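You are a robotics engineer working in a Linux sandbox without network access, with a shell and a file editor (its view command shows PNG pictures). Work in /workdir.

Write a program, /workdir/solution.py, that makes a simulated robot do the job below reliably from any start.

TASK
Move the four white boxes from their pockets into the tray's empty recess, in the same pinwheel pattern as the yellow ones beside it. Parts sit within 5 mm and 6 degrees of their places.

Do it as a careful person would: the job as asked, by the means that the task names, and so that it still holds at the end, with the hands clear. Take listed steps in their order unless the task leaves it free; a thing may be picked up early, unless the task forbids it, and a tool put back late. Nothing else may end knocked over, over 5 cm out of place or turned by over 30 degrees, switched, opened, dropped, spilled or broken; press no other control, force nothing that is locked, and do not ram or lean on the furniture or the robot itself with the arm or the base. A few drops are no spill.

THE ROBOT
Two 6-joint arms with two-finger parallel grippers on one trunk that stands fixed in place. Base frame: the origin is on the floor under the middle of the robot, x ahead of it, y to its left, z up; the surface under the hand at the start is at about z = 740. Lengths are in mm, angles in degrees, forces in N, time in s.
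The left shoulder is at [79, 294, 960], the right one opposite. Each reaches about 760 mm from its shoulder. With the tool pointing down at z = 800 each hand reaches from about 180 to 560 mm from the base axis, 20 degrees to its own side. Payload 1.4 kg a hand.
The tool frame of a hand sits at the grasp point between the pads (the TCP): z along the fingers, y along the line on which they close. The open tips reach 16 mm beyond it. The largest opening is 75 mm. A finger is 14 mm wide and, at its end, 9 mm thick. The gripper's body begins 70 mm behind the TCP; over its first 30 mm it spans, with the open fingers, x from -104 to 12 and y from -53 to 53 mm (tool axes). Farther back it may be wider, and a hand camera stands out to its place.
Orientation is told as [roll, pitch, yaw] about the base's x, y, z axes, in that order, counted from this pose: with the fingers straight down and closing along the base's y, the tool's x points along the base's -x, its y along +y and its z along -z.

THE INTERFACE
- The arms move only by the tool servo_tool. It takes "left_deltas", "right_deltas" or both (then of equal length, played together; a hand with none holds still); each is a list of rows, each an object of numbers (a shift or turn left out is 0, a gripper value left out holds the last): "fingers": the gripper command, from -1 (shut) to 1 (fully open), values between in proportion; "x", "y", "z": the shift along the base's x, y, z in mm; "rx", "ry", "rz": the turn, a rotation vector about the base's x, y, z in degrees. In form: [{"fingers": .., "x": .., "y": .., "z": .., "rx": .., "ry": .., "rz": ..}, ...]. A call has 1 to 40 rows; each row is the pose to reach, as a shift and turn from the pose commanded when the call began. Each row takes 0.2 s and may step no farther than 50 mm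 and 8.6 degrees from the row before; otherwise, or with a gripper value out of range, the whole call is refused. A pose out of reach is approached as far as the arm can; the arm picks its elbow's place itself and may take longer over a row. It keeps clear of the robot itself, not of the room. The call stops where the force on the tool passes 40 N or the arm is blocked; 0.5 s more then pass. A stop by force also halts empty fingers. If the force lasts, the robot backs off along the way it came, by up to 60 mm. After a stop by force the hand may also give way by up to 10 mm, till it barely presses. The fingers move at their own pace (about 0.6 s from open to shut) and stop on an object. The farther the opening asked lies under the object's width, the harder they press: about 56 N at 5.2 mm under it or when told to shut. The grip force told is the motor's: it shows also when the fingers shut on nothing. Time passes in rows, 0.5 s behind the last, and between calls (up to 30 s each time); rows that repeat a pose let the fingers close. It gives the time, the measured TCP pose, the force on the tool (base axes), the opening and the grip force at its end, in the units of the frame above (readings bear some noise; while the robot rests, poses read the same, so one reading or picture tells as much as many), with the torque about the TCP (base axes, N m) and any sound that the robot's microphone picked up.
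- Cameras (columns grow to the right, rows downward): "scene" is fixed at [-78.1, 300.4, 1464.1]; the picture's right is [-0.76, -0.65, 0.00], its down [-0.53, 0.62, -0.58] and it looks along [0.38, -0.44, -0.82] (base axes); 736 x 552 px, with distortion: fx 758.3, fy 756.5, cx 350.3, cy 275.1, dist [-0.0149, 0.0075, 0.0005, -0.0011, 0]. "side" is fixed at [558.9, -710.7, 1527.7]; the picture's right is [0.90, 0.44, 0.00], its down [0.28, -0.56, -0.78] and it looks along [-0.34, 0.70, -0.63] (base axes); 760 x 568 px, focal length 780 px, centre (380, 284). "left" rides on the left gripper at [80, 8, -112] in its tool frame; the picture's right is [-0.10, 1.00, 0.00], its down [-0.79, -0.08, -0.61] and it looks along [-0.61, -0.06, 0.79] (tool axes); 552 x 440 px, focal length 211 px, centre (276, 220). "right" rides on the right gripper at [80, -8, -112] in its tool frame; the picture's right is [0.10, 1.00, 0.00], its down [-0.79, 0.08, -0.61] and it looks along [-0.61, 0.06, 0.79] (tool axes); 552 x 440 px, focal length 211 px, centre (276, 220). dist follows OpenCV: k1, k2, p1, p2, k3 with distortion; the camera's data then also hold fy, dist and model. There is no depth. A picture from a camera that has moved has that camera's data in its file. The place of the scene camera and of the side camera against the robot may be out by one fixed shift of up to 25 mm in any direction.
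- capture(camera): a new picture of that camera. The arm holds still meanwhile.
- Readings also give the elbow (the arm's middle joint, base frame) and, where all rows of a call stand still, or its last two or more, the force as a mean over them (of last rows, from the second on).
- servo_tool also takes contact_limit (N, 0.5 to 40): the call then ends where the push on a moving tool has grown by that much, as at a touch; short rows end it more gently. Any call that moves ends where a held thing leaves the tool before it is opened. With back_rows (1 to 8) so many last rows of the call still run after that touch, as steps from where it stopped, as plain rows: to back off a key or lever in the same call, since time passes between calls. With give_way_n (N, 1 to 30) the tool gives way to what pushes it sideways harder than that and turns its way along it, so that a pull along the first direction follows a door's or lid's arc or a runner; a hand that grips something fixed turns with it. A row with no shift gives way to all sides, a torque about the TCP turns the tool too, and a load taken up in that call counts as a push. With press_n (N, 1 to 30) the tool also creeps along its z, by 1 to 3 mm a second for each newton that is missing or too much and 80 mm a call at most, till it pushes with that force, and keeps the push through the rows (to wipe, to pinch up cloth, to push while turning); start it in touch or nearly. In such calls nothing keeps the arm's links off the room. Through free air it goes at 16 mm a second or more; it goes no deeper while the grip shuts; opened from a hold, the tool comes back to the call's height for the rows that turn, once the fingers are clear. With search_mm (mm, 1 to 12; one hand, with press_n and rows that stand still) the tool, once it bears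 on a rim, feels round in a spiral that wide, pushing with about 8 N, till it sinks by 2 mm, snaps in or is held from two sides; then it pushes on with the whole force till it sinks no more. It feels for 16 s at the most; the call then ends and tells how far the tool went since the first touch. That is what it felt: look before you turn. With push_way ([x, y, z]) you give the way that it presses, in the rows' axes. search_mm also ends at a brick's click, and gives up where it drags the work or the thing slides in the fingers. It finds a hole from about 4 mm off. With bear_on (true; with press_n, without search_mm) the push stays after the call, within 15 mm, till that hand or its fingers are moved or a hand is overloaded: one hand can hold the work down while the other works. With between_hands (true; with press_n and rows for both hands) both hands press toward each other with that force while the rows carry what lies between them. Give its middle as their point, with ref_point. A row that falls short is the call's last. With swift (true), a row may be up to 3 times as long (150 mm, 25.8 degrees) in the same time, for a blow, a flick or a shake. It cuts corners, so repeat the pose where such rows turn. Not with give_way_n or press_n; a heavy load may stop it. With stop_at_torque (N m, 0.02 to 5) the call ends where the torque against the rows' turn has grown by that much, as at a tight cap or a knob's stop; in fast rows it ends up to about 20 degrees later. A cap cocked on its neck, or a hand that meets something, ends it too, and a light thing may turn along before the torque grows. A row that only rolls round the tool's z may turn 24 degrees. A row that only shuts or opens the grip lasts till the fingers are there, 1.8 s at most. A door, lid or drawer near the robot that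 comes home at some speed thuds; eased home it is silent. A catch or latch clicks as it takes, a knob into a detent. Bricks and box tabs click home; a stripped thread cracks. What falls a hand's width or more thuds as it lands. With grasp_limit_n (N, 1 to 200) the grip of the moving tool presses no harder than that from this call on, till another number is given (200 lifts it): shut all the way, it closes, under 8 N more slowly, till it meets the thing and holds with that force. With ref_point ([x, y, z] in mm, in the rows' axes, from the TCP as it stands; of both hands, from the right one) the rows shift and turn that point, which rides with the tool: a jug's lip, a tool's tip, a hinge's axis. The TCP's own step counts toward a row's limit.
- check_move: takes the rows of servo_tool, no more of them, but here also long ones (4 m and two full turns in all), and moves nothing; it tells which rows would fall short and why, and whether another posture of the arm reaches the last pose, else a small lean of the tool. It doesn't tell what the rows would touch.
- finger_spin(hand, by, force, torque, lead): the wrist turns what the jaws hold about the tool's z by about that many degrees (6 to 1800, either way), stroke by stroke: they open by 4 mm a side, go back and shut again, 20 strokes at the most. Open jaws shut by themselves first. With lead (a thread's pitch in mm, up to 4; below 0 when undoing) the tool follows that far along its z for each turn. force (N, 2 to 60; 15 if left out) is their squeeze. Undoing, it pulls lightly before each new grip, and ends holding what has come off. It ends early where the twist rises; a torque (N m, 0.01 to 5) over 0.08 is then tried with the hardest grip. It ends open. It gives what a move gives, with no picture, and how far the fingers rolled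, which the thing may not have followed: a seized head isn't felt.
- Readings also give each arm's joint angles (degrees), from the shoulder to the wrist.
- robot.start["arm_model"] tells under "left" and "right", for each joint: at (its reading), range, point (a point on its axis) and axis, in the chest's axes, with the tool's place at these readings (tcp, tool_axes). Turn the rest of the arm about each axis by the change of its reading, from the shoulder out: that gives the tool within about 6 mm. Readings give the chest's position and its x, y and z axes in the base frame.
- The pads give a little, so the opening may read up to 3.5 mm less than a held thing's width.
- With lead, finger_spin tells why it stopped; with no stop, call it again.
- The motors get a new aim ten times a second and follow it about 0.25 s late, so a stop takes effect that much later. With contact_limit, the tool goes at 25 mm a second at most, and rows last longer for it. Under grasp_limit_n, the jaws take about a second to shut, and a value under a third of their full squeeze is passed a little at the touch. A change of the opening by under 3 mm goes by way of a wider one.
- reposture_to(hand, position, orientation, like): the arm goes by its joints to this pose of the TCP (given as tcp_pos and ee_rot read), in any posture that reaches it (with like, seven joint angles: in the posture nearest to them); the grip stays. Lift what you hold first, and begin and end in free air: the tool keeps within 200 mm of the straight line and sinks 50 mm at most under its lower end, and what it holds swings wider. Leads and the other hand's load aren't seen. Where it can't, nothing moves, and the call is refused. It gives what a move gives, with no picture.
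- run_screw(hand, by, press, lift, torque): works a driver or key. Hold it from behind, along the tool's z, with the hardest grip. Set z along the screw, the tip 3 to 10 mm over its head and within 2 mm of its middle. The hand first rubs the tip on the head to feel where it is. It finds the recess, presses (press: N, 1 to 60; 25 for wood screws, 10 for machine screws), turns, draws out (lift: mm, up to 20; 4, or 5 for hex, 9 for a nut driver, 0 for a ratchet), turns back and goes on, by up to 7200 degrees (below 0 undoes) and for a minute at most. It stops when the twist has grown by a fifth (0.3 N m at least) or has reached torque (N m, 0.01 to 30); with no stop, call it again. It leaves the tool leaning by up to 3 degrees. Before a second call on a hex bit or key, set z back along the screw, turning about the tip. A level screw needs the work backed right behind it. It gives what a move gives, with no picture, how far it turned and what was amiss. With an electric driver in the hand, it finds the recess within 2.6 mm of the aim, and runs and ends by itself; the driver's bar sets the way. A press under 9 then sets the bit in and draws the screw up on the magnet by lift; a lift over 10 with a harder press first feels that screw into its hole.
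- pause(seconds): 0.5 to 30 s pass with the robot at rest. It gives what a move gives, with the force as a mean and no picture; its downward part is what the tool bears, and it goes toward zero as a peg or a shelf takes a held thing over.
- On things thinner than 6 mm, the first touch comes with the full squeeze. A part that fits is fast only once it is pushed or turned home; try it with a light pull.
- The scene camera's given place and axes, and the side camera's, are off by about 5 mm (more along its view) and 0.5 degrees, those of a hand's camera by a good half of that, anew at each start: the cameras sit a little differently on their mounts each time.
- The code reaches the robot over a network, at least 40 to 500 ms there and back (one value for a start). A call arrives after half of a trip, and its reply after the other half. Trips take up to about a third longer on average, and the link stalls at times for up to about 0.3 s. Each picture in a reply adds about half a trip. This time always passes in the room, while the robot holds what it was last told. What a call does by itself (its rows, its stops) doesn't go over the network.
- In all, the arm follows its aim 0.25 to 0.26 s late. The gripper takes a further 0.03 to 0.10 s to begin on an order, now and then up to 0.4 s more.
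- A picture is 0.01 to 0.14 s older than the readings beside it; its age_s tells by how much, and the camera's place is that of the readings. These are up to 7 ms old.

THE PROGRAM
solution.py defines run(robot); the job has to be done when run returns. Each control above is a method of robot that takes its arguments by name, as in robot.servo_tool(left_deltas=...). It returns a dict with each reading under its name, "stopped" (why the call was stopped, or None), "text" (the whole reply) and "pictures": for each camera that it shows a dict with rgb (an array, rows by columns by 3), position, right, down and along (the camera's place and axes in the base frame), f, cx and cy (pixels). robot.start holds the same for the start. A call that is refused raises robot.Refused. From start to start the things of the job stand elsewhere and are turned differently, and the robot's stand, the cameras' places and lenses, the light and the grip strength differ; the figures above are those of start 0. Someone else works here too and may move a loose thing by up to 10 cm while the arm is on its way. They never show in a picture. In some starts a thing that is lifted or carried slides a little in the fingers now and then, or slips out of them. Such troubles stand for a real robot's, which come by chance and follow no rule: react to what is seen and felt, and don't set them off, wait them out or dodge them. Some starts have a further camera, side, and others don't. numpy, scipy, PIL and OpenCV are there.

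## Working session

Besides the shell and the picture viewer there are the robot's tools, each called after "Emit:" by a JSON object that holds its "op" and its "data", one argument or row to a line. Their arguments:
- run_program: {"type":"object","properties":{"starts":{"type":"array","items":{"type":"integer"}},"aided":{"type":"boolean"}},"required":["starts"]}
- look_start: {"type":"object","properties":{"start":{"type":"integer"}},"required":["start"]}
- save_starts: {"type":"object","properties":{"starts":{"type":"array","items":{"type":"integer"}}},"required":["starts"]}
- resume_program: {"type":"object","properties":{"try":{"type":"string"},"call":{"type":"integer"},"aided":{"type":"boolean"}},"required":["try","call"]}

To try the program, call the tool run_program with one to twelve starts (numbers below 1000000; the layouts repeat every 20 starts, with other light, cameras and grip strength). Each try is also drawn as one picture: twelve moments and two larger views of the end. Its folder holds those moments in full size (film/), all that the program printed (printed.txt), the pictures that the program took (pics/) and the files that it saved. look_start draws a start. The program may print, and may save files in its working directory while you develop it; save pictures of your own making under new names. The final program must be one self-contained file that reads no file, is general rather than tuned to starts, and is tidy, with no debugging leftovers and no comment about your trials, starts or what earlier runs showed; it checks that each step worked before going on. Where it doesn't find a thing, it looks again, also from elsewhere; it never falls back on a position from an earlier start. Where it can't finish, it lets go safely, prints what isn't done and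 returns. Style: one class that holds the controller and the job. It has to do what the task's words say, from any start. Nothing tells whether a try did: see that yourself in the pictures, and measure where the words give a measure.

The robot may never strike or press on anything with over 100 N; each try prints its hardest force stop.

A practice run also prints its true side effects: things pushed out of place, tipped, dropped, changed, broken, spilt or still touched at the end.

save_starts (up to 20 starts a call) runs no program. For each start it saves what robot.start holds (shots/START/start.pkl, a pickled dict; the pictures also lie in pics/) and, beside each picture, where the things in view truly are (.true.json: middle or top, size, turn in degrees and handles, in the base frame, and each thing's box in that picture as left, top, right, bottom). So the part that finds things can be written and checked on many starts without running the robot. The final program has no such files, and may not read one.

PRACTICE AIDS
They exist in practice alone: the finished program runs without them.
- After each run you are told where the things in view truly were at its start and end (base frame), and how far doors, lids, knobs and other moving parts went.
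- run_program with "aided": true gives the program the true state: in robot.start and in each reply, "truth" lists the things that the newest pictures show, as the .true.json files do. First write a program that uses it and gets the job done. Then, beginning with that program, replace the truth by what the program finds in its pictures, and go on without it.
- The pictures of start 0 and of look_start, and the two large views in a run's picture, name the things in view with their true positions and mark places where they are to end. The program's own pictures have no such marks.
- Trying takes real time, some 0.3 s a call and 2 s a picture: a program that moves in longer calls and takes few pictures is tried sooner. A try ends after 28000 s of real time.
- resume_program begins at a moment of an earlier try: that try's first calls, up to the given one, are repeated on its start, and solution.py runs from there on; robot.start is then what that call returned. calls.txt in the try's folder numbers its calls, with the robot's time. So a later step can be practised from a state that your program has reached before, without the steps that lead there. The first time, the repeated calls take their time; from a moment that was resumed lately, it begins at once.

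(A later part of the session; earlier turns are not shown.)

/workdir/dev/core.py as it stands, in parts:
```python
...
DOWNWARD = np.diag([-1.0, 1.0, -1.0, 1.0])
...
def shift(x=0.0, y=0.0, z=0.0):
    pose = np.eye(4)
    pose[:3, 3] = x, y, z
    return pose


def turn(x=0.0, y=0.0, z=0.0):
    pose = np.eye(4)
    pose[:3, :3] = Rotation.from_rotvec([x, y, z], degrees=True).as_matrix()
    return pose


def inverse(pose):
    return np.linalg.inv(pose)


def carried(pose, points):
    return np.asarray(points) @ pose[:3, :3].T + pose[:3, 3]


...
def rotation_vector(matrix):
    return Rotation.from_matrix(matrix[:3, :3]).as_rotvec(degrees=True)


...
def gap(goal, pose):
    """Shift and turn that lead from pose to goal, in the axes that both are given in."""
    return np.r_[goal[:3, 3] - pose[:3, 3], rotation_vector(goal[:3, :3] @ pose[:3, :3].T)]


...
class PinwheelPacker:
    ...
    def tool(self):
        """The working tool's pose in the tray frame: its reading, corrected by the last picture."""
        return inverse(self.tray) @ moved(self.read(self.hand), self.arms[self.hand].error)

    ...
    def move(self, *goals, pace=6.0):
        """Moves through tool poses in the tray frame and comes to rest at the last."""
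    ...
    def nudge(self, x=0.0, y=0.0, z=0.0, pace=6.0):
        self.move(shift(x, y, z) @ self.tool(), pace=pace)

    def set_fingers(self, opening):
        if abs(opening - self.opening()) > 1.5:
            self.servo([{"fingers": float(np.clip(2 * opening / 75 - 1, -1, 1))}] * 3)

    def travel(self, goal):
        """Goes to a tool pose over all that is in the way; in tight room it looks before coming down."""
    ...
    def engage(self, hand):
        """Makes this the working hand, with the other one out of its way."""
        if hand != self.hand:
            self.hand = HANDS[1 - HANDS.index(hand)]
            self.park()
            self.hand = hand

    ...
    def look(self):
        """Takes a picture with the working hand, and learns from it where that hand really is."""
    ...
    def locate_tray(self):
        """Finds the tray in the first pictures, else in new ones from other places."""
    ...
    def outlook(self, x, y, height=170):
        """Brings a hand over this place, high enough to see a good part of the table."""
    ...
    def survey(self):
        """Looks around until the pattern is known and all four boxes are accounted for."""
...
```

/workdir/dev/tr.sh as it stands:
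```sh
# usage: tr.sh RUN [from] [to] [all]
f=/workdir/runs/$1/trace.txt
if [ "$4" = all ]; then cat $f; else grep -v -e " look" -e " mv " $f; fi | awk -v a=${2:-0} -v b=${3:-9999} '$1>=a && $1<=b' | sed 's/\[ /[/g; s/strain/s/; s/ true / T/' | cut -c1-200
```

Emit:
{"op": "resume_program", "data": {
  "try": "010_start105",
  "call": 160
}}

```text
start 105: the program ran to its end; ended at 256 s after 10 calls; force stops 0; side effects: none; picture: runs/012_start105/film.png
truly, at the start (base frame, mm): pallet box middle [405.0, 12.0, 758.0], turned -90.0 degrees; pallet box middle [405.0, -40.0, 758.0], turned -90.0 degrees; pallet box middle [405.0, -92.0, 758.0], turned -90.0 degrees; pallet box middle [356.0, -209.0, 751.0], turned 48.0 degrees; steel roller middle [405.0, -308.0, 757.0], turned -90.0 degrees; steel roller middle [405.0, -356.0, 757.0], turned -90.0 degrees; brake roller middle [405.0, -404.0, 757.0], turned -90.0 degrees; steel roller middle [529.0, -308.0, 757.0], turned -90.0 degrees; pallet tray middle [477.0, -40.0, 767.0], turned -90.0 degrees; pallet box middle [503.0, 10.0, 758.0], turned -180.0 degrees; steel roller middle [405.0, -452.0, 757.0], turned -90.0 degrees; steel roller middle [529.0, -356.0, 757.0], turned -90.0 degrees; pallet box middle [518.0, 53.0, 758.0], turned 90.0 degrees; brake roller middle [529.0, -404.0, 757.0], turned -90.0 degrees; pallet box middle [546.0, -5.0, 758.0], turned -90.0 degrees; pallet box middle [561.0, 38.0, 758.0], turned 0.0 degrees
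truly, at the end (base frame, mm): pallet box middle [505.0, -120.0, 758.0], turned 180.0 degrees; pallet box middle [548.0, -131.0, 758.0], turned -90.0 degrees; pallet box middle [562.0, -88.0, 758.0], turned -180.0 degrees; pallet box middle [520.0, -77.0, 758.0], turned 91.0 degrees; pallet tray middle [477.0, -40.0, 767.0], turned -90.0 degrees; pallet box middle [546.0, -5.0, 758.0], turned -90.0 degrees; pallet box middle [503.0, 10.0, 758.0], turned -180.0 degrees; pallet box middle [561.0, 38.0, 758.0], turned 0.0 degrees; pallet box middle [518.0, 53.0, 758.0], turned 90.0 degrees; steel roller middle [529.0, -308.0, 757.0], turned -90.0 degrees; steel roller middle [405.0, -308.0, 757.0], turned -90.0 degrees; steel roller middle [529.0, -356.0, 757.0], turned -90.0 degrees; steel roller middle [405.0, -356.0, 757.0], turned -90.0 degrees; brake roller middle [529.0, -404.0, 757.0], turned -90.0 degrees; brake roller middle [405.0, -404.0, 757.0], turned -90.0 degrees; steel roller middle [405.0, -452.0, 757.0], turned -90.0 degrees
1 246.8 [475.3, -70.8, 816.8] [-2.7, -17.3, 81.7] [28.8, 45.8, 0.0, 77.2, 44.2, 77.9, -51.2] [-0.2, -0.3, 0.0] None
3 247.9 [483.8, -72.8, 828.4] [-3.4, -16.8, 68.9] [28.6, 45.8, 0.0, 74.8, 44.3, 81.9, -38.7] [-0.9, -0.5, 1.4] None
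5 248.9 [492.9, -74.2, 836.4] [-3.8, -16.4, 56.3] [28.4, 47.1, 0.0, 70.5, 46.0, 85.8, -26.7] [-1.8, -1.0, -0.2] None
7 250.0 [499.9, -78.7, 842.5] [-3.8, -15.5, 43.8] [27.9, 49.0, 0.0, 65.6, 49.4, 89.5, -15.3] [-2.2, -0.9, -0.4] None
9 251.0 [509.1, -81.6, 848.8] [-4.0, -15.2, 31.0] [27.3, 51.9, 0.0, 59.0, 53.8, 93.0, -3.6] [0.8, 1.1, 0.1] None
11 252.0 [516.6, -84.6, 856.3] [-3.8, -14.2, 17.9] [26.5, 56.0, 0.0, 49.4, 61.1, 95.9, 8.4] [-1.1, -0.3, -0.5] None
13 253.1 [521.9, -87.9, 857.6] [-4.1, -13.0, 5.4] [25.7, 61.5, 0.0, 38.6, 69.1, 98.3, 20.0] [-3.7, -1.5, -1.2] None
14 254.1 [529.6, -88.5, 864.7] [-3.6, -13.7, -1.4] [25.1, 65.2, 0.0, 29.9, 74.2, 99.3, 26.1] [-3.2, -0.7, -1.1] None
wait 255.2 [529.5, -88.4, 868.4] [-3.5, -13.9, -1.4] [25.1, 64.7, 0.0, 30.0, 74.4, 99.3, 26.1] [-2.9, -0.6, -0.4] None
wait 256.3 [529.6, -88.4, 868.4] [-3.5, -14.0, -1.4] [25.1, 64.7, 0.0, 29.9, 74.3, 99.3, 26.1] [-3.1, -2.0, -0.3] None
```

```bash
cd /workdir/dev && cat > x3.py <<'EOF'

def run(robot):
    P=PinwheelPacker(robot); P.locate_tray(); P.engage('left'); P.survey(); P.outlook(0,60,120); P.look(); P.set_fingers(0)
    np.set_printoptions(precision=1,suppress=True)
    def go(g):
        for _ in range(3):
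            P.move(g); P.look()
            if np.abs(gap(g,P.tool())).max()<1.2: break
    for d in (-15,13,17,22,28):
        g=shift(12.4-d,78,54)@DOWNWARD
        P.travel(g); P.look(); go(g); P.strain[:]=0
        for k in range(6):
            P.move(shift(12.4-d,78,max(P.tool()[2,3]-7,20))@DOWNWARD); P.look()
            if P.strain[2]<-9: break
        t=P.tool(); print('slope',d,'tool',t[:3,3],rotation_vector(t@DOWNWARD),'edge in tool',carried(inverse(t),[12.4,t[1,3],29]),'tray top in tool',carried(inverse(t),[t[0,3],t[1,3],12])[2],P.strain)
        P.nudge(z=25)
    for z in (34,):
        g=shift(30,2,z)@DOWNWARD
        P.travel(shift(z=25)@g); P.look(); go(shift(z=25)@g); go(g); P.strain[:]=0
        for k in range(8):
            P.move(shift(30,P.tool()[1,3]+5,z)@DOWNWARD); P.look()
            if P.strain[1]>10: break
        t=P.tool(); print('side',z,'tool',t[:3,3],rotation_vector(t@DOWNWARD),'edge in tool',carried(inverse(t),[30,21.6,29]),P.strain)
        P.nudge(y=-15); P.nudge(z=40)
EOF
cat core.py x3.py > ../solution.py
```

```text
(no output)
```

Emit:
{"op": "run_program", "data": {
  "starts": [17],
  "aided": true
}}

```text
start 17: the program ran to its end; ended at 132 s after 121 calls; force stops 0; side effects: none; picture: runs/013_start17/film.png
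truly, at the start (base frame, mm): pallet box middle [305.0, 112.0, 758.0], turned -90.0 degrees; pallet box middle [305.0, 60.0, 758.0], turned -90.0 degrees; pallet box middle [305.0, 8.0, 758.0], turned -90.0 degrees; pallet box middle [305.0, -44.0, 758.0], turned -90.0 degrees; steel roller middle [305.0, -208.0, 757.0], turned -90.0 degrees; pallet box middle [403.0, 110.0, 758.0], turned -180.0 degrees; pallet box middle [418.0, 153.0, 758.0], turned 90.0 degrees; pallet tray middle [377.0, 60.0, 767.0], turned -90.0 degrees; steel roller middle [305.0, -256.0, 757.0], turned -90.0 degrees; pallet box middle [446.0, 96.0, 758.0], turned -90.0 degrees; pallet box middle [461.0, 138.0, 758.0], turned 0.0 degrees; steel roller middle [429.0, -208.0, 757.0], turned -90.0 degrees; brake roller middle [305.0, -304.0, 757.0], turned -90.0 degrees; steel roller middle [429.0, -256.0, 757.0], turned -90.0 degrees; brake roller middle [429.0, -304.0, 757.0], turned -90.0 degrees; steel roller middle [305.0, -352.0, 757.0], turned -90.0 degrees
truly, at the end (base frame, mm): pallet box middle [305.0, 112.0, 758.0], turned -90.0 degrees; pallet box middle [305.0, 60.0, 758.0], turned -90.0 degrees; pallet box middle [305.0, 8.0, 758.0], turned -90.0 degrees; pallet box middle [305.0, -44.0, 758.0], turned -90.0 degrees; pallet box middle [403.0, 111.0, 758.0], turned -180.0 degrees; pallet box middle [447.0, 98.0, 758.0], turned -95.0 degrees; pallet tray middle [377.0, 60.0, 767.0], turned -90.0 degrees; pallet box middle [418.0, 154.0, 758.0], turned 90.0 degrees; pallet box middle [461.0, 140.0, 758.0], turned 0.0 degrees; steel roller middle [305.0, -352.0, 757.0], turned -90.0 degrees; brake roller middle [305.0, -304.0, 757.0], turned -90.0 degrees; steel roller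 middle [305.0, -256.0, 757.0], turned -90.0 degrees; steel roller middle [305.0, -208.0, 757.0], turned -90.0 degrees; brake roller middle [429.0, -304.0, 757.0], turned -90.0 degrees; steel roller middle [429.0, -256.0, 757.0], turned -90.0 degrees; steel roller middle [429.0, -208.0, 757.0], turned -90.0 degrees
slope -15 tool [28.3 76.3 47.2] [-0.3 -0.3 -0.1] edge in tool [16.   0.1 18.1] tray top in tool 35.203428656717776 [ -4.9   4.2 -15.2]
slope 13 tool [-0.4 77.4 35.4] [-0.  -0.1 -0.1] edge in tool [-12.7   0.    6.4] tray top in tool 23.36800441131909 [-2.3  2.2 -9.7]
slope 17 tool [-3.  76.9 35.4] [-0.1 -0.3 -0.1] edge in tool [-15.3   0.    6.4] tray top in tool 23.359263812913145 [-3.   0.5 -9.7]
slope 22 tool [-9.2 79.  35.7] [0.1 0.1 0.1] edge in tool [-21.6  -0.    6.7] tray top in tool 23.717636190786813 [ -2.5  -3.4 -11. ]
slope 28 tool [-16.2  78.6  35.8] [ 0.1  0.3 -0.1] edge in tool [-28.7   0.    6.6] tray top in tool 23.75125948260559 [  1.7  -1.2 -15.5]
side 34 tool [30.4 16.2 35.3] [-1.4 -0.3  0. ] edge in tool [0.4 5.5 6.2] [ 0.6 12.3  2.2]
```

```bash
cd /workdir/dev && cat > x3.py <<'EOF'

def run(robot):
    P=PinwheelPacker(robot); P.locate_tray(); P.engage('left'); P.survey(); P.outlook(0,-60,120); P.look(); P.set_fingers(0)
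    np.set_printoptions(precision=1,suppress=True)
    R=turn(z=-90)@DOWNWARD
    def go(g):
        for _ in range(3):
            P.move(g); P.look()
            if np.abs(gap(g,P.tool())).max()<1.5: break
    for d,z0 in ((0,80),(22,68),(33,68),(39,68),(45,68),(52,68),(60,62),(70,56),(82,50)):
        g=shift(10,-149+d,z0)@R
        P.travel(shift(z=20)@g); P.look(); go(g); P.strain[:]=0
        for k in range(9):
            P.move(shift(10,-149+d,max(P.tool()[2,3]-7,20))@R); P.look()
            if P.strain[2]<-9: break
        t=P.tool(); print('slope',d,'tool',t[:3,3],'bar top in tool',carried(inverse(t),[10,-149,54]),'tray top in tool',round(carried(inverse(t),[t[0,3],t[1,3],12])[2],1),P.strain)
        P.nudge(z=25)
EOF
cat core.py x3.py > ../solution.py
```

```text
(no output)
```

Emit:
{"op": "run_program", "data": {
  "starts": [17],
  "aided": true
}}

```text
start 17: the program crashed; ended at 45 s after 8 calls; force stops 0; side effects: none; picture: runs/014_start17/film.png
truly, at the start (base frame, mm): pallet box middle [305.0, 112.0, 758.0], turned -90.0 degrees; pallet box middle [305.0, 60.0, 758.0], turned -90.0 degrees; pallet box middle [305.0, 8.0, 758.0], turned -90.0 degrees; pallet box middle [305.0, -44.0, 758.0], turned -90.0 degrees; steel roller middle [305.0, -208.0, 757.0], turned -90.0 degrees; pallet box middle [403.0, 110.0, 758.0], turned -180.0 degrees; pallet box middle [418.0, 153.0, 758.0], turned 90.0 degrees; pallet tray middle [377.0, 60.0, 767.0], turned -90.0 degrees; steel roller middle [305.0, -256.0, 757.0], turned -90.0 degrees; pallet box middle [446.0, 96.0, 758.0], turned -90.0 degrees; pallet box middle [461.0, 138.0, 758.0], turned 0.0 degrees; steel roller middle [429.0, -208.0, 757.0], turned -90.0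 degrees; brake roller middle [305.0, -304.0, 757.0], turned -90.0 degrees; steel roller middle [429.0, -256.0, 757.0], turned -90.0 degrees; brake roller middle [429.0, -304.0, 757.0], turned -90.0 degrees; steel roller middle [305.0, -352.0, 757.0], turned -90.0 degrees
truly, at the end (base frame, mm): pallet box middle [305.0, 112.0, 758.0], turned -90.0 degrees; pallet box middle [305.0, 60.0, 758.0], turned -90.0 degrees; pallet box middle [305.0, 8.0, 758.0], turned -90.0 degrees; pallet box middle [305.0, -44.0, 758.0], turned -90.0 degrees; pallet tray middle [377.0, 60.0, 767.0], turned -90.0 degrees; steel roller middle [429.0, -208.0, 757.0], turned -90.0 degrees; pallet box middle [446.0, 96.0, 758.0], turned -90.0 degrees; pallet box middle [403.0, 110.0, 758.0], turned -180.0 degrees; steel roller middle [305.0, -208.0, 757.0], turned -90.0 degrees; steel roller middle [429.0, -256.0, 757.0], turned -90.0 degrees; pallet box middle [461.0, 138.0, 758.0], turned 0.0 degrees; pallet box middle [418.0, 153.0, 758.0], turned 90.0 degrees; steel roller middle [305.0, -352.0, 757.0], turned -90.0 degrees; brake roller middle [305.0, -304.0, 757.0], turned -90.0 degrees; steel roller middle [305.0, -256.0, 757.0], turned -90.0 degrees; brake roller middle [429.0, -304.0, 757.0], turned -90.0 degrees
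Traceback (most recent call last):
  File "solution.py", line 1365, in run
    P.travel(shift(z=20)@g); P.look(); go(g); P.strain[:]=0
    ~~~~~~~~^^^^^^^^^^^^^^^
  File "solution.py", line 713, in travel
    self.move(lifted, over, goal, pace=25.0)
    ~~~~~~~~~^^^^^^^^^^^^^^^^^^^^^^^^^^^^^^^
  File "solution.py", line 695, in move
    raise Setback("the hand is held up")
<run_path>.Setback: the hand is held up
```

```bash
cd /workdir/dev && sed -i 's/-149+d/149+d/g; s/\[10,-149,54\]/[10,149,54]/; s/P.outlook(0,-60,120)/P.outlook(0,120,120)/; s/t\[1,3\],12\]/t[1,3],0]/' x3.py && cat core.py x3.py > ../solution.py
```

```text
(no output)
```

Emit:
{"op": "run_program", "data": {
  "starts": [17],
  "aided": true
}}

```text
start 17: the program ran to its end; ended at 190 s after 181 calls; force stops 0; side effects: none; picture: runs/015_start17/film.png
truly, at the start (base frame, mm): pallet box middle [305.0, 112.0, 758.0], turned -90.0 degrees; pallet box middle [305.0, 60.0, 758.0], turned -90.0 degrees; pallet box middle [305.0, 8.0, 758.0], turned -90.0 degrees; pallet box middle [305.0, -44.0, 758.0], turned -90.0 degrees; steel roller middle [305.0, -208.0, 757.0], turned -90.0 degrees; pallet box middle [403.0, 110.0, 758.0], turned -180.0 degrees; pallet box middle [418.0, 153.0, 758.0], turned 90.0 degrees; pallet tray middle [377.0, 60.0, 767.0], turned -90.0 degrees; steel roller middle [305.0, -256.0, 757.0], turned -90.0 degrees; pallet box middle [446.0, 96.0, 758.0], turned -90.0 degrees; pallet box middle [461.0, 138.0, 758.0], turned 0.0 degrees; steel roller middle [429.0, -208.0, 757.0], turned -90.0 degrees; brake roller middle [305.0, -304.0, 757.0], turned -90.0 degrees; steel roller middle [429.0, -256.0, 757.0], turned -90.0 degrees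; brake roller middle [429.0, -304.0, 757.0], turned -90.0 degrees; steel roller middle [305.0, -352.0, 757.0], turned -90.0 degrees
truly, at the end (base frame, mm): pallet box middle [305.0, 112.0, 758.0], turned -90.0 degrees; pallet box middle [305.0, 60.0, 758.0], turned -90.0 degrees; pallet box middle [305.0, 8.0, 758.0], turned -90.0 degrees; pallet box middle [305.0, -44.0, 758.0], turned -90.0 degrees; pallet box middle [418.0, 153.0, 758.0], turned 90.0 degrees; pallet box middle [461.0, 138.0, 758.0], turned 0.0 degrees; pallet box middle [403.0, 110.0, 758.0], turned -180.0 degrees; pallet box middle [446.0, 96.0, 758.0], turned -90.0 degrees; steel roller middle [305.0, -352.0, 757.0], turned -90.0 degrees; brake roller middle [305.0, -304.0, 757.0], turned -90.0 degrees; pallet tray middle [377.0, 60.0, 767.0], turned -90.0 degrees; steel roller middle [305.0, -256.0, 757.0], turned -90.0 degrees; steel roller middle [305.0, -208.0, 757.0], turned -90.0 degrees; brake roller middle [429.0, -304.0, 757.0], turned -90.0 degrees; steel roller middle [429.0, -256.0, 757.0], turned -90.0 degrees; steel roller middle [429.0, -208.0, 757.0], turned -90.0 degrees
slope 0 tool [  9.2 148.1  71.2] bar top in tool [ 1.   0.8 17.2] tray top in tool 71.2 [ -0.8   1.2 -11.6]
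slope 22 tool [ 10.4 171.3  58.8] bar top in tool [-22.3  -0.5   4.8] tray top in tool 58.8 [ -2.    0.5 -11.9]
slope 33 tool [ 11.3 181.3  59.1] bar top in tool [-32.3  -1.2   4.9] tray top in tool 59.1 [ -3.    1.2 -12.4]
slope 39 tool [ 10.1 188.5  41.2] bar top in tool [-39.5   0.  -12.9] tray top in tool 41.2 [ -2.2  -0.4 -15.2]
slope 45 tool [  9.3 194.4  40.9] bar top in tool [-45.4   0.5 -13.1] tray top in tool 40.9 [ -1.   -1.2 -14.2]
slope 52 tool [  9.6 201.8  41. ] bar top in tool [-52.7   0.4 -13.1] tray top in tool 41.0 [  0.5  -3.7 -13.7]
slope 60 tool [  9.8 209.2  21. ] bar top in tool [-60.1   0.2 -33.1] tray top in tool 21.0 [-0.3 -1.4 -3.7]
slope 70 tool [  9.7 219.6  20.3] bar top in tool [-70.5  -0.3 -33.8] tray top in tool 20.3 [ 0.8 -4.6 -3.7]
slope 82 tool [  9.5 230.6  20. ] bar top in tool [-81.6   0.7 -33.9] tray top in tool 20.0 [ 2.6  0.9 -2.3]
```

```bash
cd /workdir && sh dev/tr.sh 010_start107 236 290 all | cut -c1-175 | head -70
```

```text
236 look 0.86 217 tool [-22.8 13.8 69.0 -0.4 -14.4 0.0] err [-3.3 19.7 2.9 2.0 -2.6 -0.7]
236 box [-17.4 15.0 22.5 1.7 0.0 -89.5] 0.86 72 T[-18 15 22] 0.0 0
236 box [26.7 -77.4 18.2 -0.6 0.3 90.6] 0.94 61 T[26 -76 18] 0.0 0
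236 NOBOX [84.3 -43.7 17.7 -2.5 -0.8 -90.6] 0.67 16 T[68 -40 18] 103.0 0
236 NOBOX [71.2 -85.7 18.3 -0.1 0.1 -179.6] 1.00 15 T[70 -85 18] -90.0 0
236 SURVEY
236 PLAN
236 plan right box [-17.4 15.0 22.5 1.7 0.0 -89.5] slot [19.8 -35.5 23.0 0.0 0.0 0.0] grip [-0.0 -4.3 15.5 0.0 -25.0 90.0] 56.0 back 21.0 1.7 0.0 1.4s
236 PICK
237 mv r 5 [1.1 1.2 6.9 0.4 -10.6 0.6] -> [-20.9 15.8 78.8 0.0 -24.6 0.3] F [0.0 0.5 -0.1] op 72.4  t 404.9
238 look 0.85 200 tool [-21.0 15.4 80.4 0.2 -24.4 0.2] err [-3.4 19.3 4.5 2.2 -2.4 -0.8]
238 box [-17.3 15.0 22.6 1.1 0.3 -89.7] 0.86 72 T[-18 15 22] 0.0 0
239 mv r 5 [-0.6 -0.4 -21.4 -0.2 -0.6 0.0] -> [-21.1 15.6 63.0 0.4 -25.6 0.1] F [-0.5 0.4 -0.5] op 72.4  t 407.4
240 look 0.80 182 tool [-21.0 15.2 63.5 0.5 -25.6 0.1] err [-3.3 19.0 5.0 2.3 -2.3 -0.8]
240 box [-17.6 15.1 22.7 1.0 1.1 -89.2] 0.86 72 T[-18 15 22] 0.0 0
241 look 0.80 182 tool [-21.0 15.3 63.6 0.5 -25.6 0.1] err [-3.3 19.0 5.1 2.3 -2.4 -0.8]
241 box [-17.6 15.0 22.7 0.9 1.1 -89.3] 0.87 73 T[-18 15 22] 0.0 0
242 mv r 6 [-0.9 -0.3 -25.4 -0.4 0.6 0.4] -> [-21.0 15.6 38.6 -0.0 -25.2 0.6] F [-0.6 -0.8 0.5] op 72.4  t 410.8
243 look 0.78 166 tool [-21.3 15.5 38.2 0.0 -25.2 0.6] err [-3.6 18.9 4.7 2.3 -2.4 -0.7]
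243 box [-17.1 15.0 22.5 1.0 0.9 -89.0] 0.94 79 T[-18 15 22] 0.0 0
244 mv r 3 [0 0 0 0 0 0] -> [-21.6 15.3 37.3 -0.1 -25.1 0.7] F [-0.2 -0.6 0.9] op 54.3  t 413.0
245 look 0.79 175 tool [-21.5 15.4 37.5 -0.1 -25.1 0.7] err [-3.5 19.0 4.9 2.3 -2.3 -0.8]
245 box [-17.0 15.9 22.5 0.6 0.0 -90.7] 0.90 47 T[-18 15 22] 0.0 0
246 mv r 5 [0.0 0.0 20.0 0.0 0.0 0.0] -> [-24.7 11.7 49.6 -0.8 -24.4 1.0] F [0.6 -0.9 -0.3] op 54.3  t 415.5
246 PLACE
247 mv r 17 [44.8 -46.4 23.5 0.6 0.6 89.3] -> [-8.2 -1.7 77.8 -1.8 -25.6 31.6] F [-0.9 -0.8 0.3] op 0.0 stopped in row 8 (right hand): the held thing left the tool; the comman
247 SETBACK the box slipped out of the fingers
247 RECOVER
247 LET_GO
248 mv r 3 [0 0 0 0 0 0] -> [-8.3 -1.5 78.1 -1.6 -25.6 31.4] F [0.0 -0.2 0.7] op 16.8  t 419.7
249 mv r 2 [0.0 0.0 5.3 0.0 -0.0 -0.0] -> [-9.3 -2.8 79.6 -1.7 -25.0 31.4] F [0.1 -0.2 -1.3] op 16.8  t 420.9
249 SURVEY
250 mv r 10 [5.1 3.5 90.4 -5.1 24.9 -30.5] -> [-4.2 2.9 175.5 1.7 0.0 0.8] F [-2.5 -1.4 -0.5] op 16.8  t 423.8
251 mv r 3 [0 0 0 0 0 0] -> [-3.9 3.5 175.5 1.9 0.0 0.6] F [-1.6 -0.7 1.1] op 74.8  t 425.6
252 look 1.00 339 tool [-3.4 3.5 171.4 1.2 -0.7 0.7] err [-3.0 19.0 0.8 1.7 -3.1 -0.6]
252 new [-72.9 49.5 17.6 -0.2 -0.1 0.0] 1.00 80 T[-14 3 22] 15.0 0
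252 PLAN
252 plan right box [-72.9 49.5 17.6 -0.2 -0.1 0.0] slot [19.8 -35.5 23.0 0.0 0.0 0.0] grip [-0.0 -4.5 14.5 0.0 -5.0 90.0] 56.0 back 21.0 1.7 0.0 1.5s
252 PICK
253 mv r 3 [0 0 0 0 0 0] -> [-3.2 3.6 171.5 1.2 -0.7 0.7] F [-0.4 -0.9 0.0] op 74.8  t 432.6
254 mv r 17 [-69.6 41.7 -101.4 2.4 -4.3 89.3] -> [-71.6 43.5 67.5 -4.6 -3.2 89.2] F [0.6 0.1 0.9] op 74.8  t 436.9
255 look 0.74 184 tool [-71.1 43.4 68.3 -3.8 -4.0 88.9] err [-2.6 19.0 1.6 2.4 -2.2 -0.9]
255 box [-72.7 44.9 12.5 1.7 3.1 2.0] 0.81 65 T[-14 3 22] 15.0 0
256 mv r 5 [-0.6 -3.4 -20.4 2.7 6.9 3.3] -> [-74.4 42.1 50.2 2.4 -6.8 92.6] F [-0.2 0.4 -0.2] op 74.8  t 443.1
257 look 0.78 177 tool [-74.5 42.6 49.9 2.5 -6.7 92.8] err [-2.7 19.5 1.3 2.3 -2.2 -0.6]
257 box [-71.5 44.3 11.2 0.9 3.0 2.1] 0.81 61 T[-14 3 22] 15.0 0
258 mv r 2 [3.9 -3.0 0.0 -0.8 0.4 -1.0] -> [-69.8 39.9 48.9 3.0 -6.0 92.3] F [-0.3 0.6 0.3] op 74.8  t 444.9
259 look 0.77 170 tool [-69.9 40.4 48.8 3.1 -6.0 92.3] err [-2.7 20.0 1.2 2.3 -2.1 -0.5]
259 box [-71.2 44.7 10.4 1.2 2.7 1.9] 0.84 62 T[-14 3 22] 15.0 0
260 look 0.76 167 tool [-69.8 40.4 48.8 3.2 -6.0 92.3] err [-2.6 20.0 1.2 2.3 -2.0 -0.5]
260 box [-71.2 45.4 9.6 1.6 2.1 1.4] 0.89 65 T[-14 3 22] 15.0 0
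261 mv r 6 [-0.7 0.1 -24.8 0.6 -1.0 -1.3] -> [-69.2 40.9 30.3 2.5 -6.8 91.2] F [-1.2 0.6 4.0] op 74.7  t 448.3
262 look 0.80 145 tool [-69.2 40.7 30.6 2.6 -6.6 91.3] err [-2.6 19.8 1.5 2.1 -2.0 -0.4]
262 box [-71.5 45.5 8.2 0.9 1.6 1.3] 0.89 65 T[-14 3 22] 15.0 0
263 mv r 3 [-1.7 0.1 -7.9 -0.7 -0.9 -0.3] -> [-69.7 41.5 29.6 1.6 -6.2 91.0] F [-1.9 -0.2 6.2] op 74.7  t 450.3
264 look 0.78 142 tool [-69.3 41.5 30.1 1.6 -6.2 90.9] err [-2.2 19.8 2.0 2.0 -2.0 -0.5]
264 box [-71.4 46.2 7.4 1.2 1.1 0.8] 0.92 65 T[-14 3 22] 15.0 0
265 mv r 3 [-1.8 -0.1 -8.3 -0.0 -0.5 -0.2] -> [-70.5 42.5 29.0 0.5 -5.8 90.4] F [-0.1 -0.2 8.6] op 74.8  t 452.4
266 look 0.79 143 tool [-70.5 42.7 29.0 0.5 -5.9 90.3] err [-2.2 19.9 2.0 2.1 -2.0 -0.5]
266 box [-71.7 46.6 7.1 1.3 1.1 1.0] 0.94 66 T[-14 3 22] 15.0 0
267 mv r 3 [-0.8 -0.9 -7.4 0.4 0.7 0.6] -> [-69.4 41.8 28.7 0.6 -6.4 90.3] F [-1.5 -0.3 14.1] op 74.8  t 454.4
268 mv r 3 [3.3 4.5 28.9 0.0 0.0 0.0] -> [-69.4 43.5 34.2 1.0 -6.1 91.1] F [-0.1 -0.6 0.2] op 74.8  t 456.1
268 SETBACK the hand is held up
268 RECOVER
268 LET_GO
269 mv r 7 [0.0 0.0 35.8 0.0 0.0 0.0] -> [-70.1 40.0 62.7 1.7 -5.4 90.8] F [-0.1 0.6 -0.5] op 74.8  t 458.3
269 SURVEY
269 PLAN
269 SETBACK no way to take a box to a free place
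269 RECOVER
```

```bash
cd /workdir/dev && python3 ov.py 010_start107 252 full raw
```

```text
(no output)
```

View /tmp/ov.png

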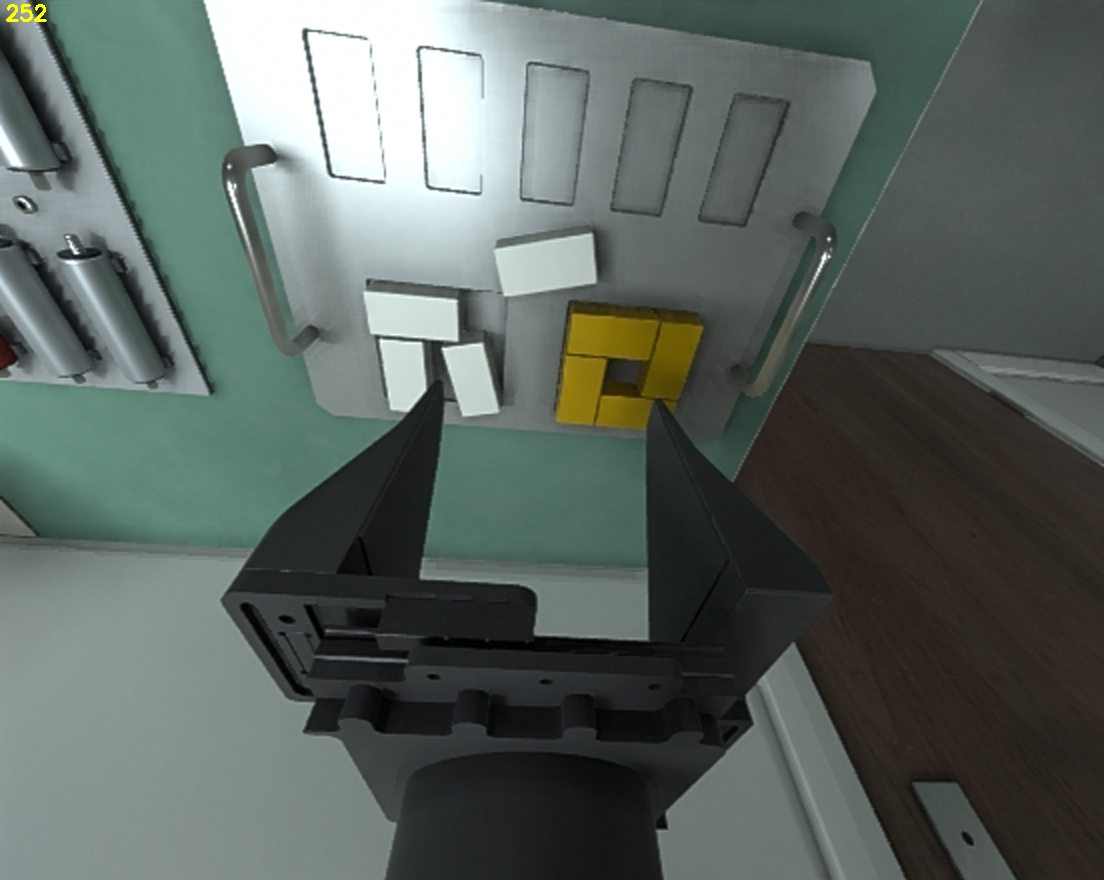

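Emit:
{"op": "save_starts", "data": {
  "starts": [200,201,202,203,204,205,206,207,208,209,210,211,212,213,214,215,216,217,218,219]
}}

```text
shots/200: start.pkl, pics/000_scene.true.json, pics/000_right.true.json, pics/000_left.true.json, pics/000_side.true.json
shots/201: start.pkl, pics/000_scene.true.json, pics/000_right.true.json, pics/000_left.true.json, pics/000_side.true.json
shots/202: start.pkl, pics/000_scene.true.json, pics/000_right.true.json, pics/000_left.true.json, pics/000_side.true.json
shots/203: start.pkl, pics/000_scene.true.json, pics/000_right.true.json, pics/000_left.true.json, pics/000_side.true.json
shots/204: start.pkl, pics/000_scene.true.json, pics/000_right.true.json, pics/000_left.true.json, pics/000_side.true.json
shots/205: start.pkl, pics/000_scene.true.json, pics/000_right.true.json, pics/000_left.true.json, pics/000_side.true.json
shots/206: start.pkl, pics/000_scene.true.json, pics/000_right.true.json, pics/000_left.true.json, pics/000_side.true.json
shots/207: start.pkl, pics/000_scene.true.json, pics/000_right.true.json, pics/000_left.true.json, pics/000_side.true.json
shots/208: start.pkl, pics/000_scene.true.json, pics/000_right.true.json, pics/000_left.true.json, pics/000_side.true.json
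shots/209: start.pkl, pics/000_scene.true.json, pics/000_right.true.json, pics/000_left.true.json, pics/000_side.true.json
shots/210: start.pkl, pics/000_scene.true.json, pics/000_right.true.json, pics/000_left.true.json, pics/000_side.true.json
shots/211: start.pkl, pics/000_scene.true.json, pics/000_right.true.json, pics/000_left.true.json, pics/000_side.true.json
shots/212: start.pkl, pics/000_scene.true.json, pics/000_right.true.json, pics/000_left.true.json, pics/000_side.true.json
shots/213: start.pkl, pics/000_scene.true.json, pics/000_right.true.json, pics/000_left.true.json, pics/000_side.true.json
shots/214: start.pkl, pics/000_scene.true.json, pics/000_right.true.json, pics/000_left.true.json, pics/000_side.true.json
shots/215: start.pkl, pics/000_scene.true.json, pics/000_right.true.json, pics/000_left.true.json, pics/000_side.true.json
shots/216: start.pkl, pics/000_scene.true.json, pics/000_right.true.json, pics/000_left.true.json, pics/000_side.true.json
shots/217: start.pkl, pics/000_scene.true.json, pics/000_right.true.json, pics/000_left.true.json, pics/000_side.true.json
shots/218: start.pkl, pics/000_scene.true.json, pics/000_right.true.json, pics/000_left.true.json, pics/000_side.true.json
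shots/219: start.pkl, pics/000_scene.true.json, pics/000_right.true.json, pics/000_left.true.json, pics/000_side.true.json
```

```bash
cd /workdir && ls shots | tr '\n' ' '; df -h /workdir | tail -1; du -sh runs
```

```text
0 1 10 11 12 13 14 15 16 17 18 19 2 200 201 202 203 204 205 206 207 208 209 210 211 212 213 214 215 216 217 218 219 3 4 5 6 7 8 9 /dev/vda        252G  4.5G   77G   6% /
2.9G	runs
```

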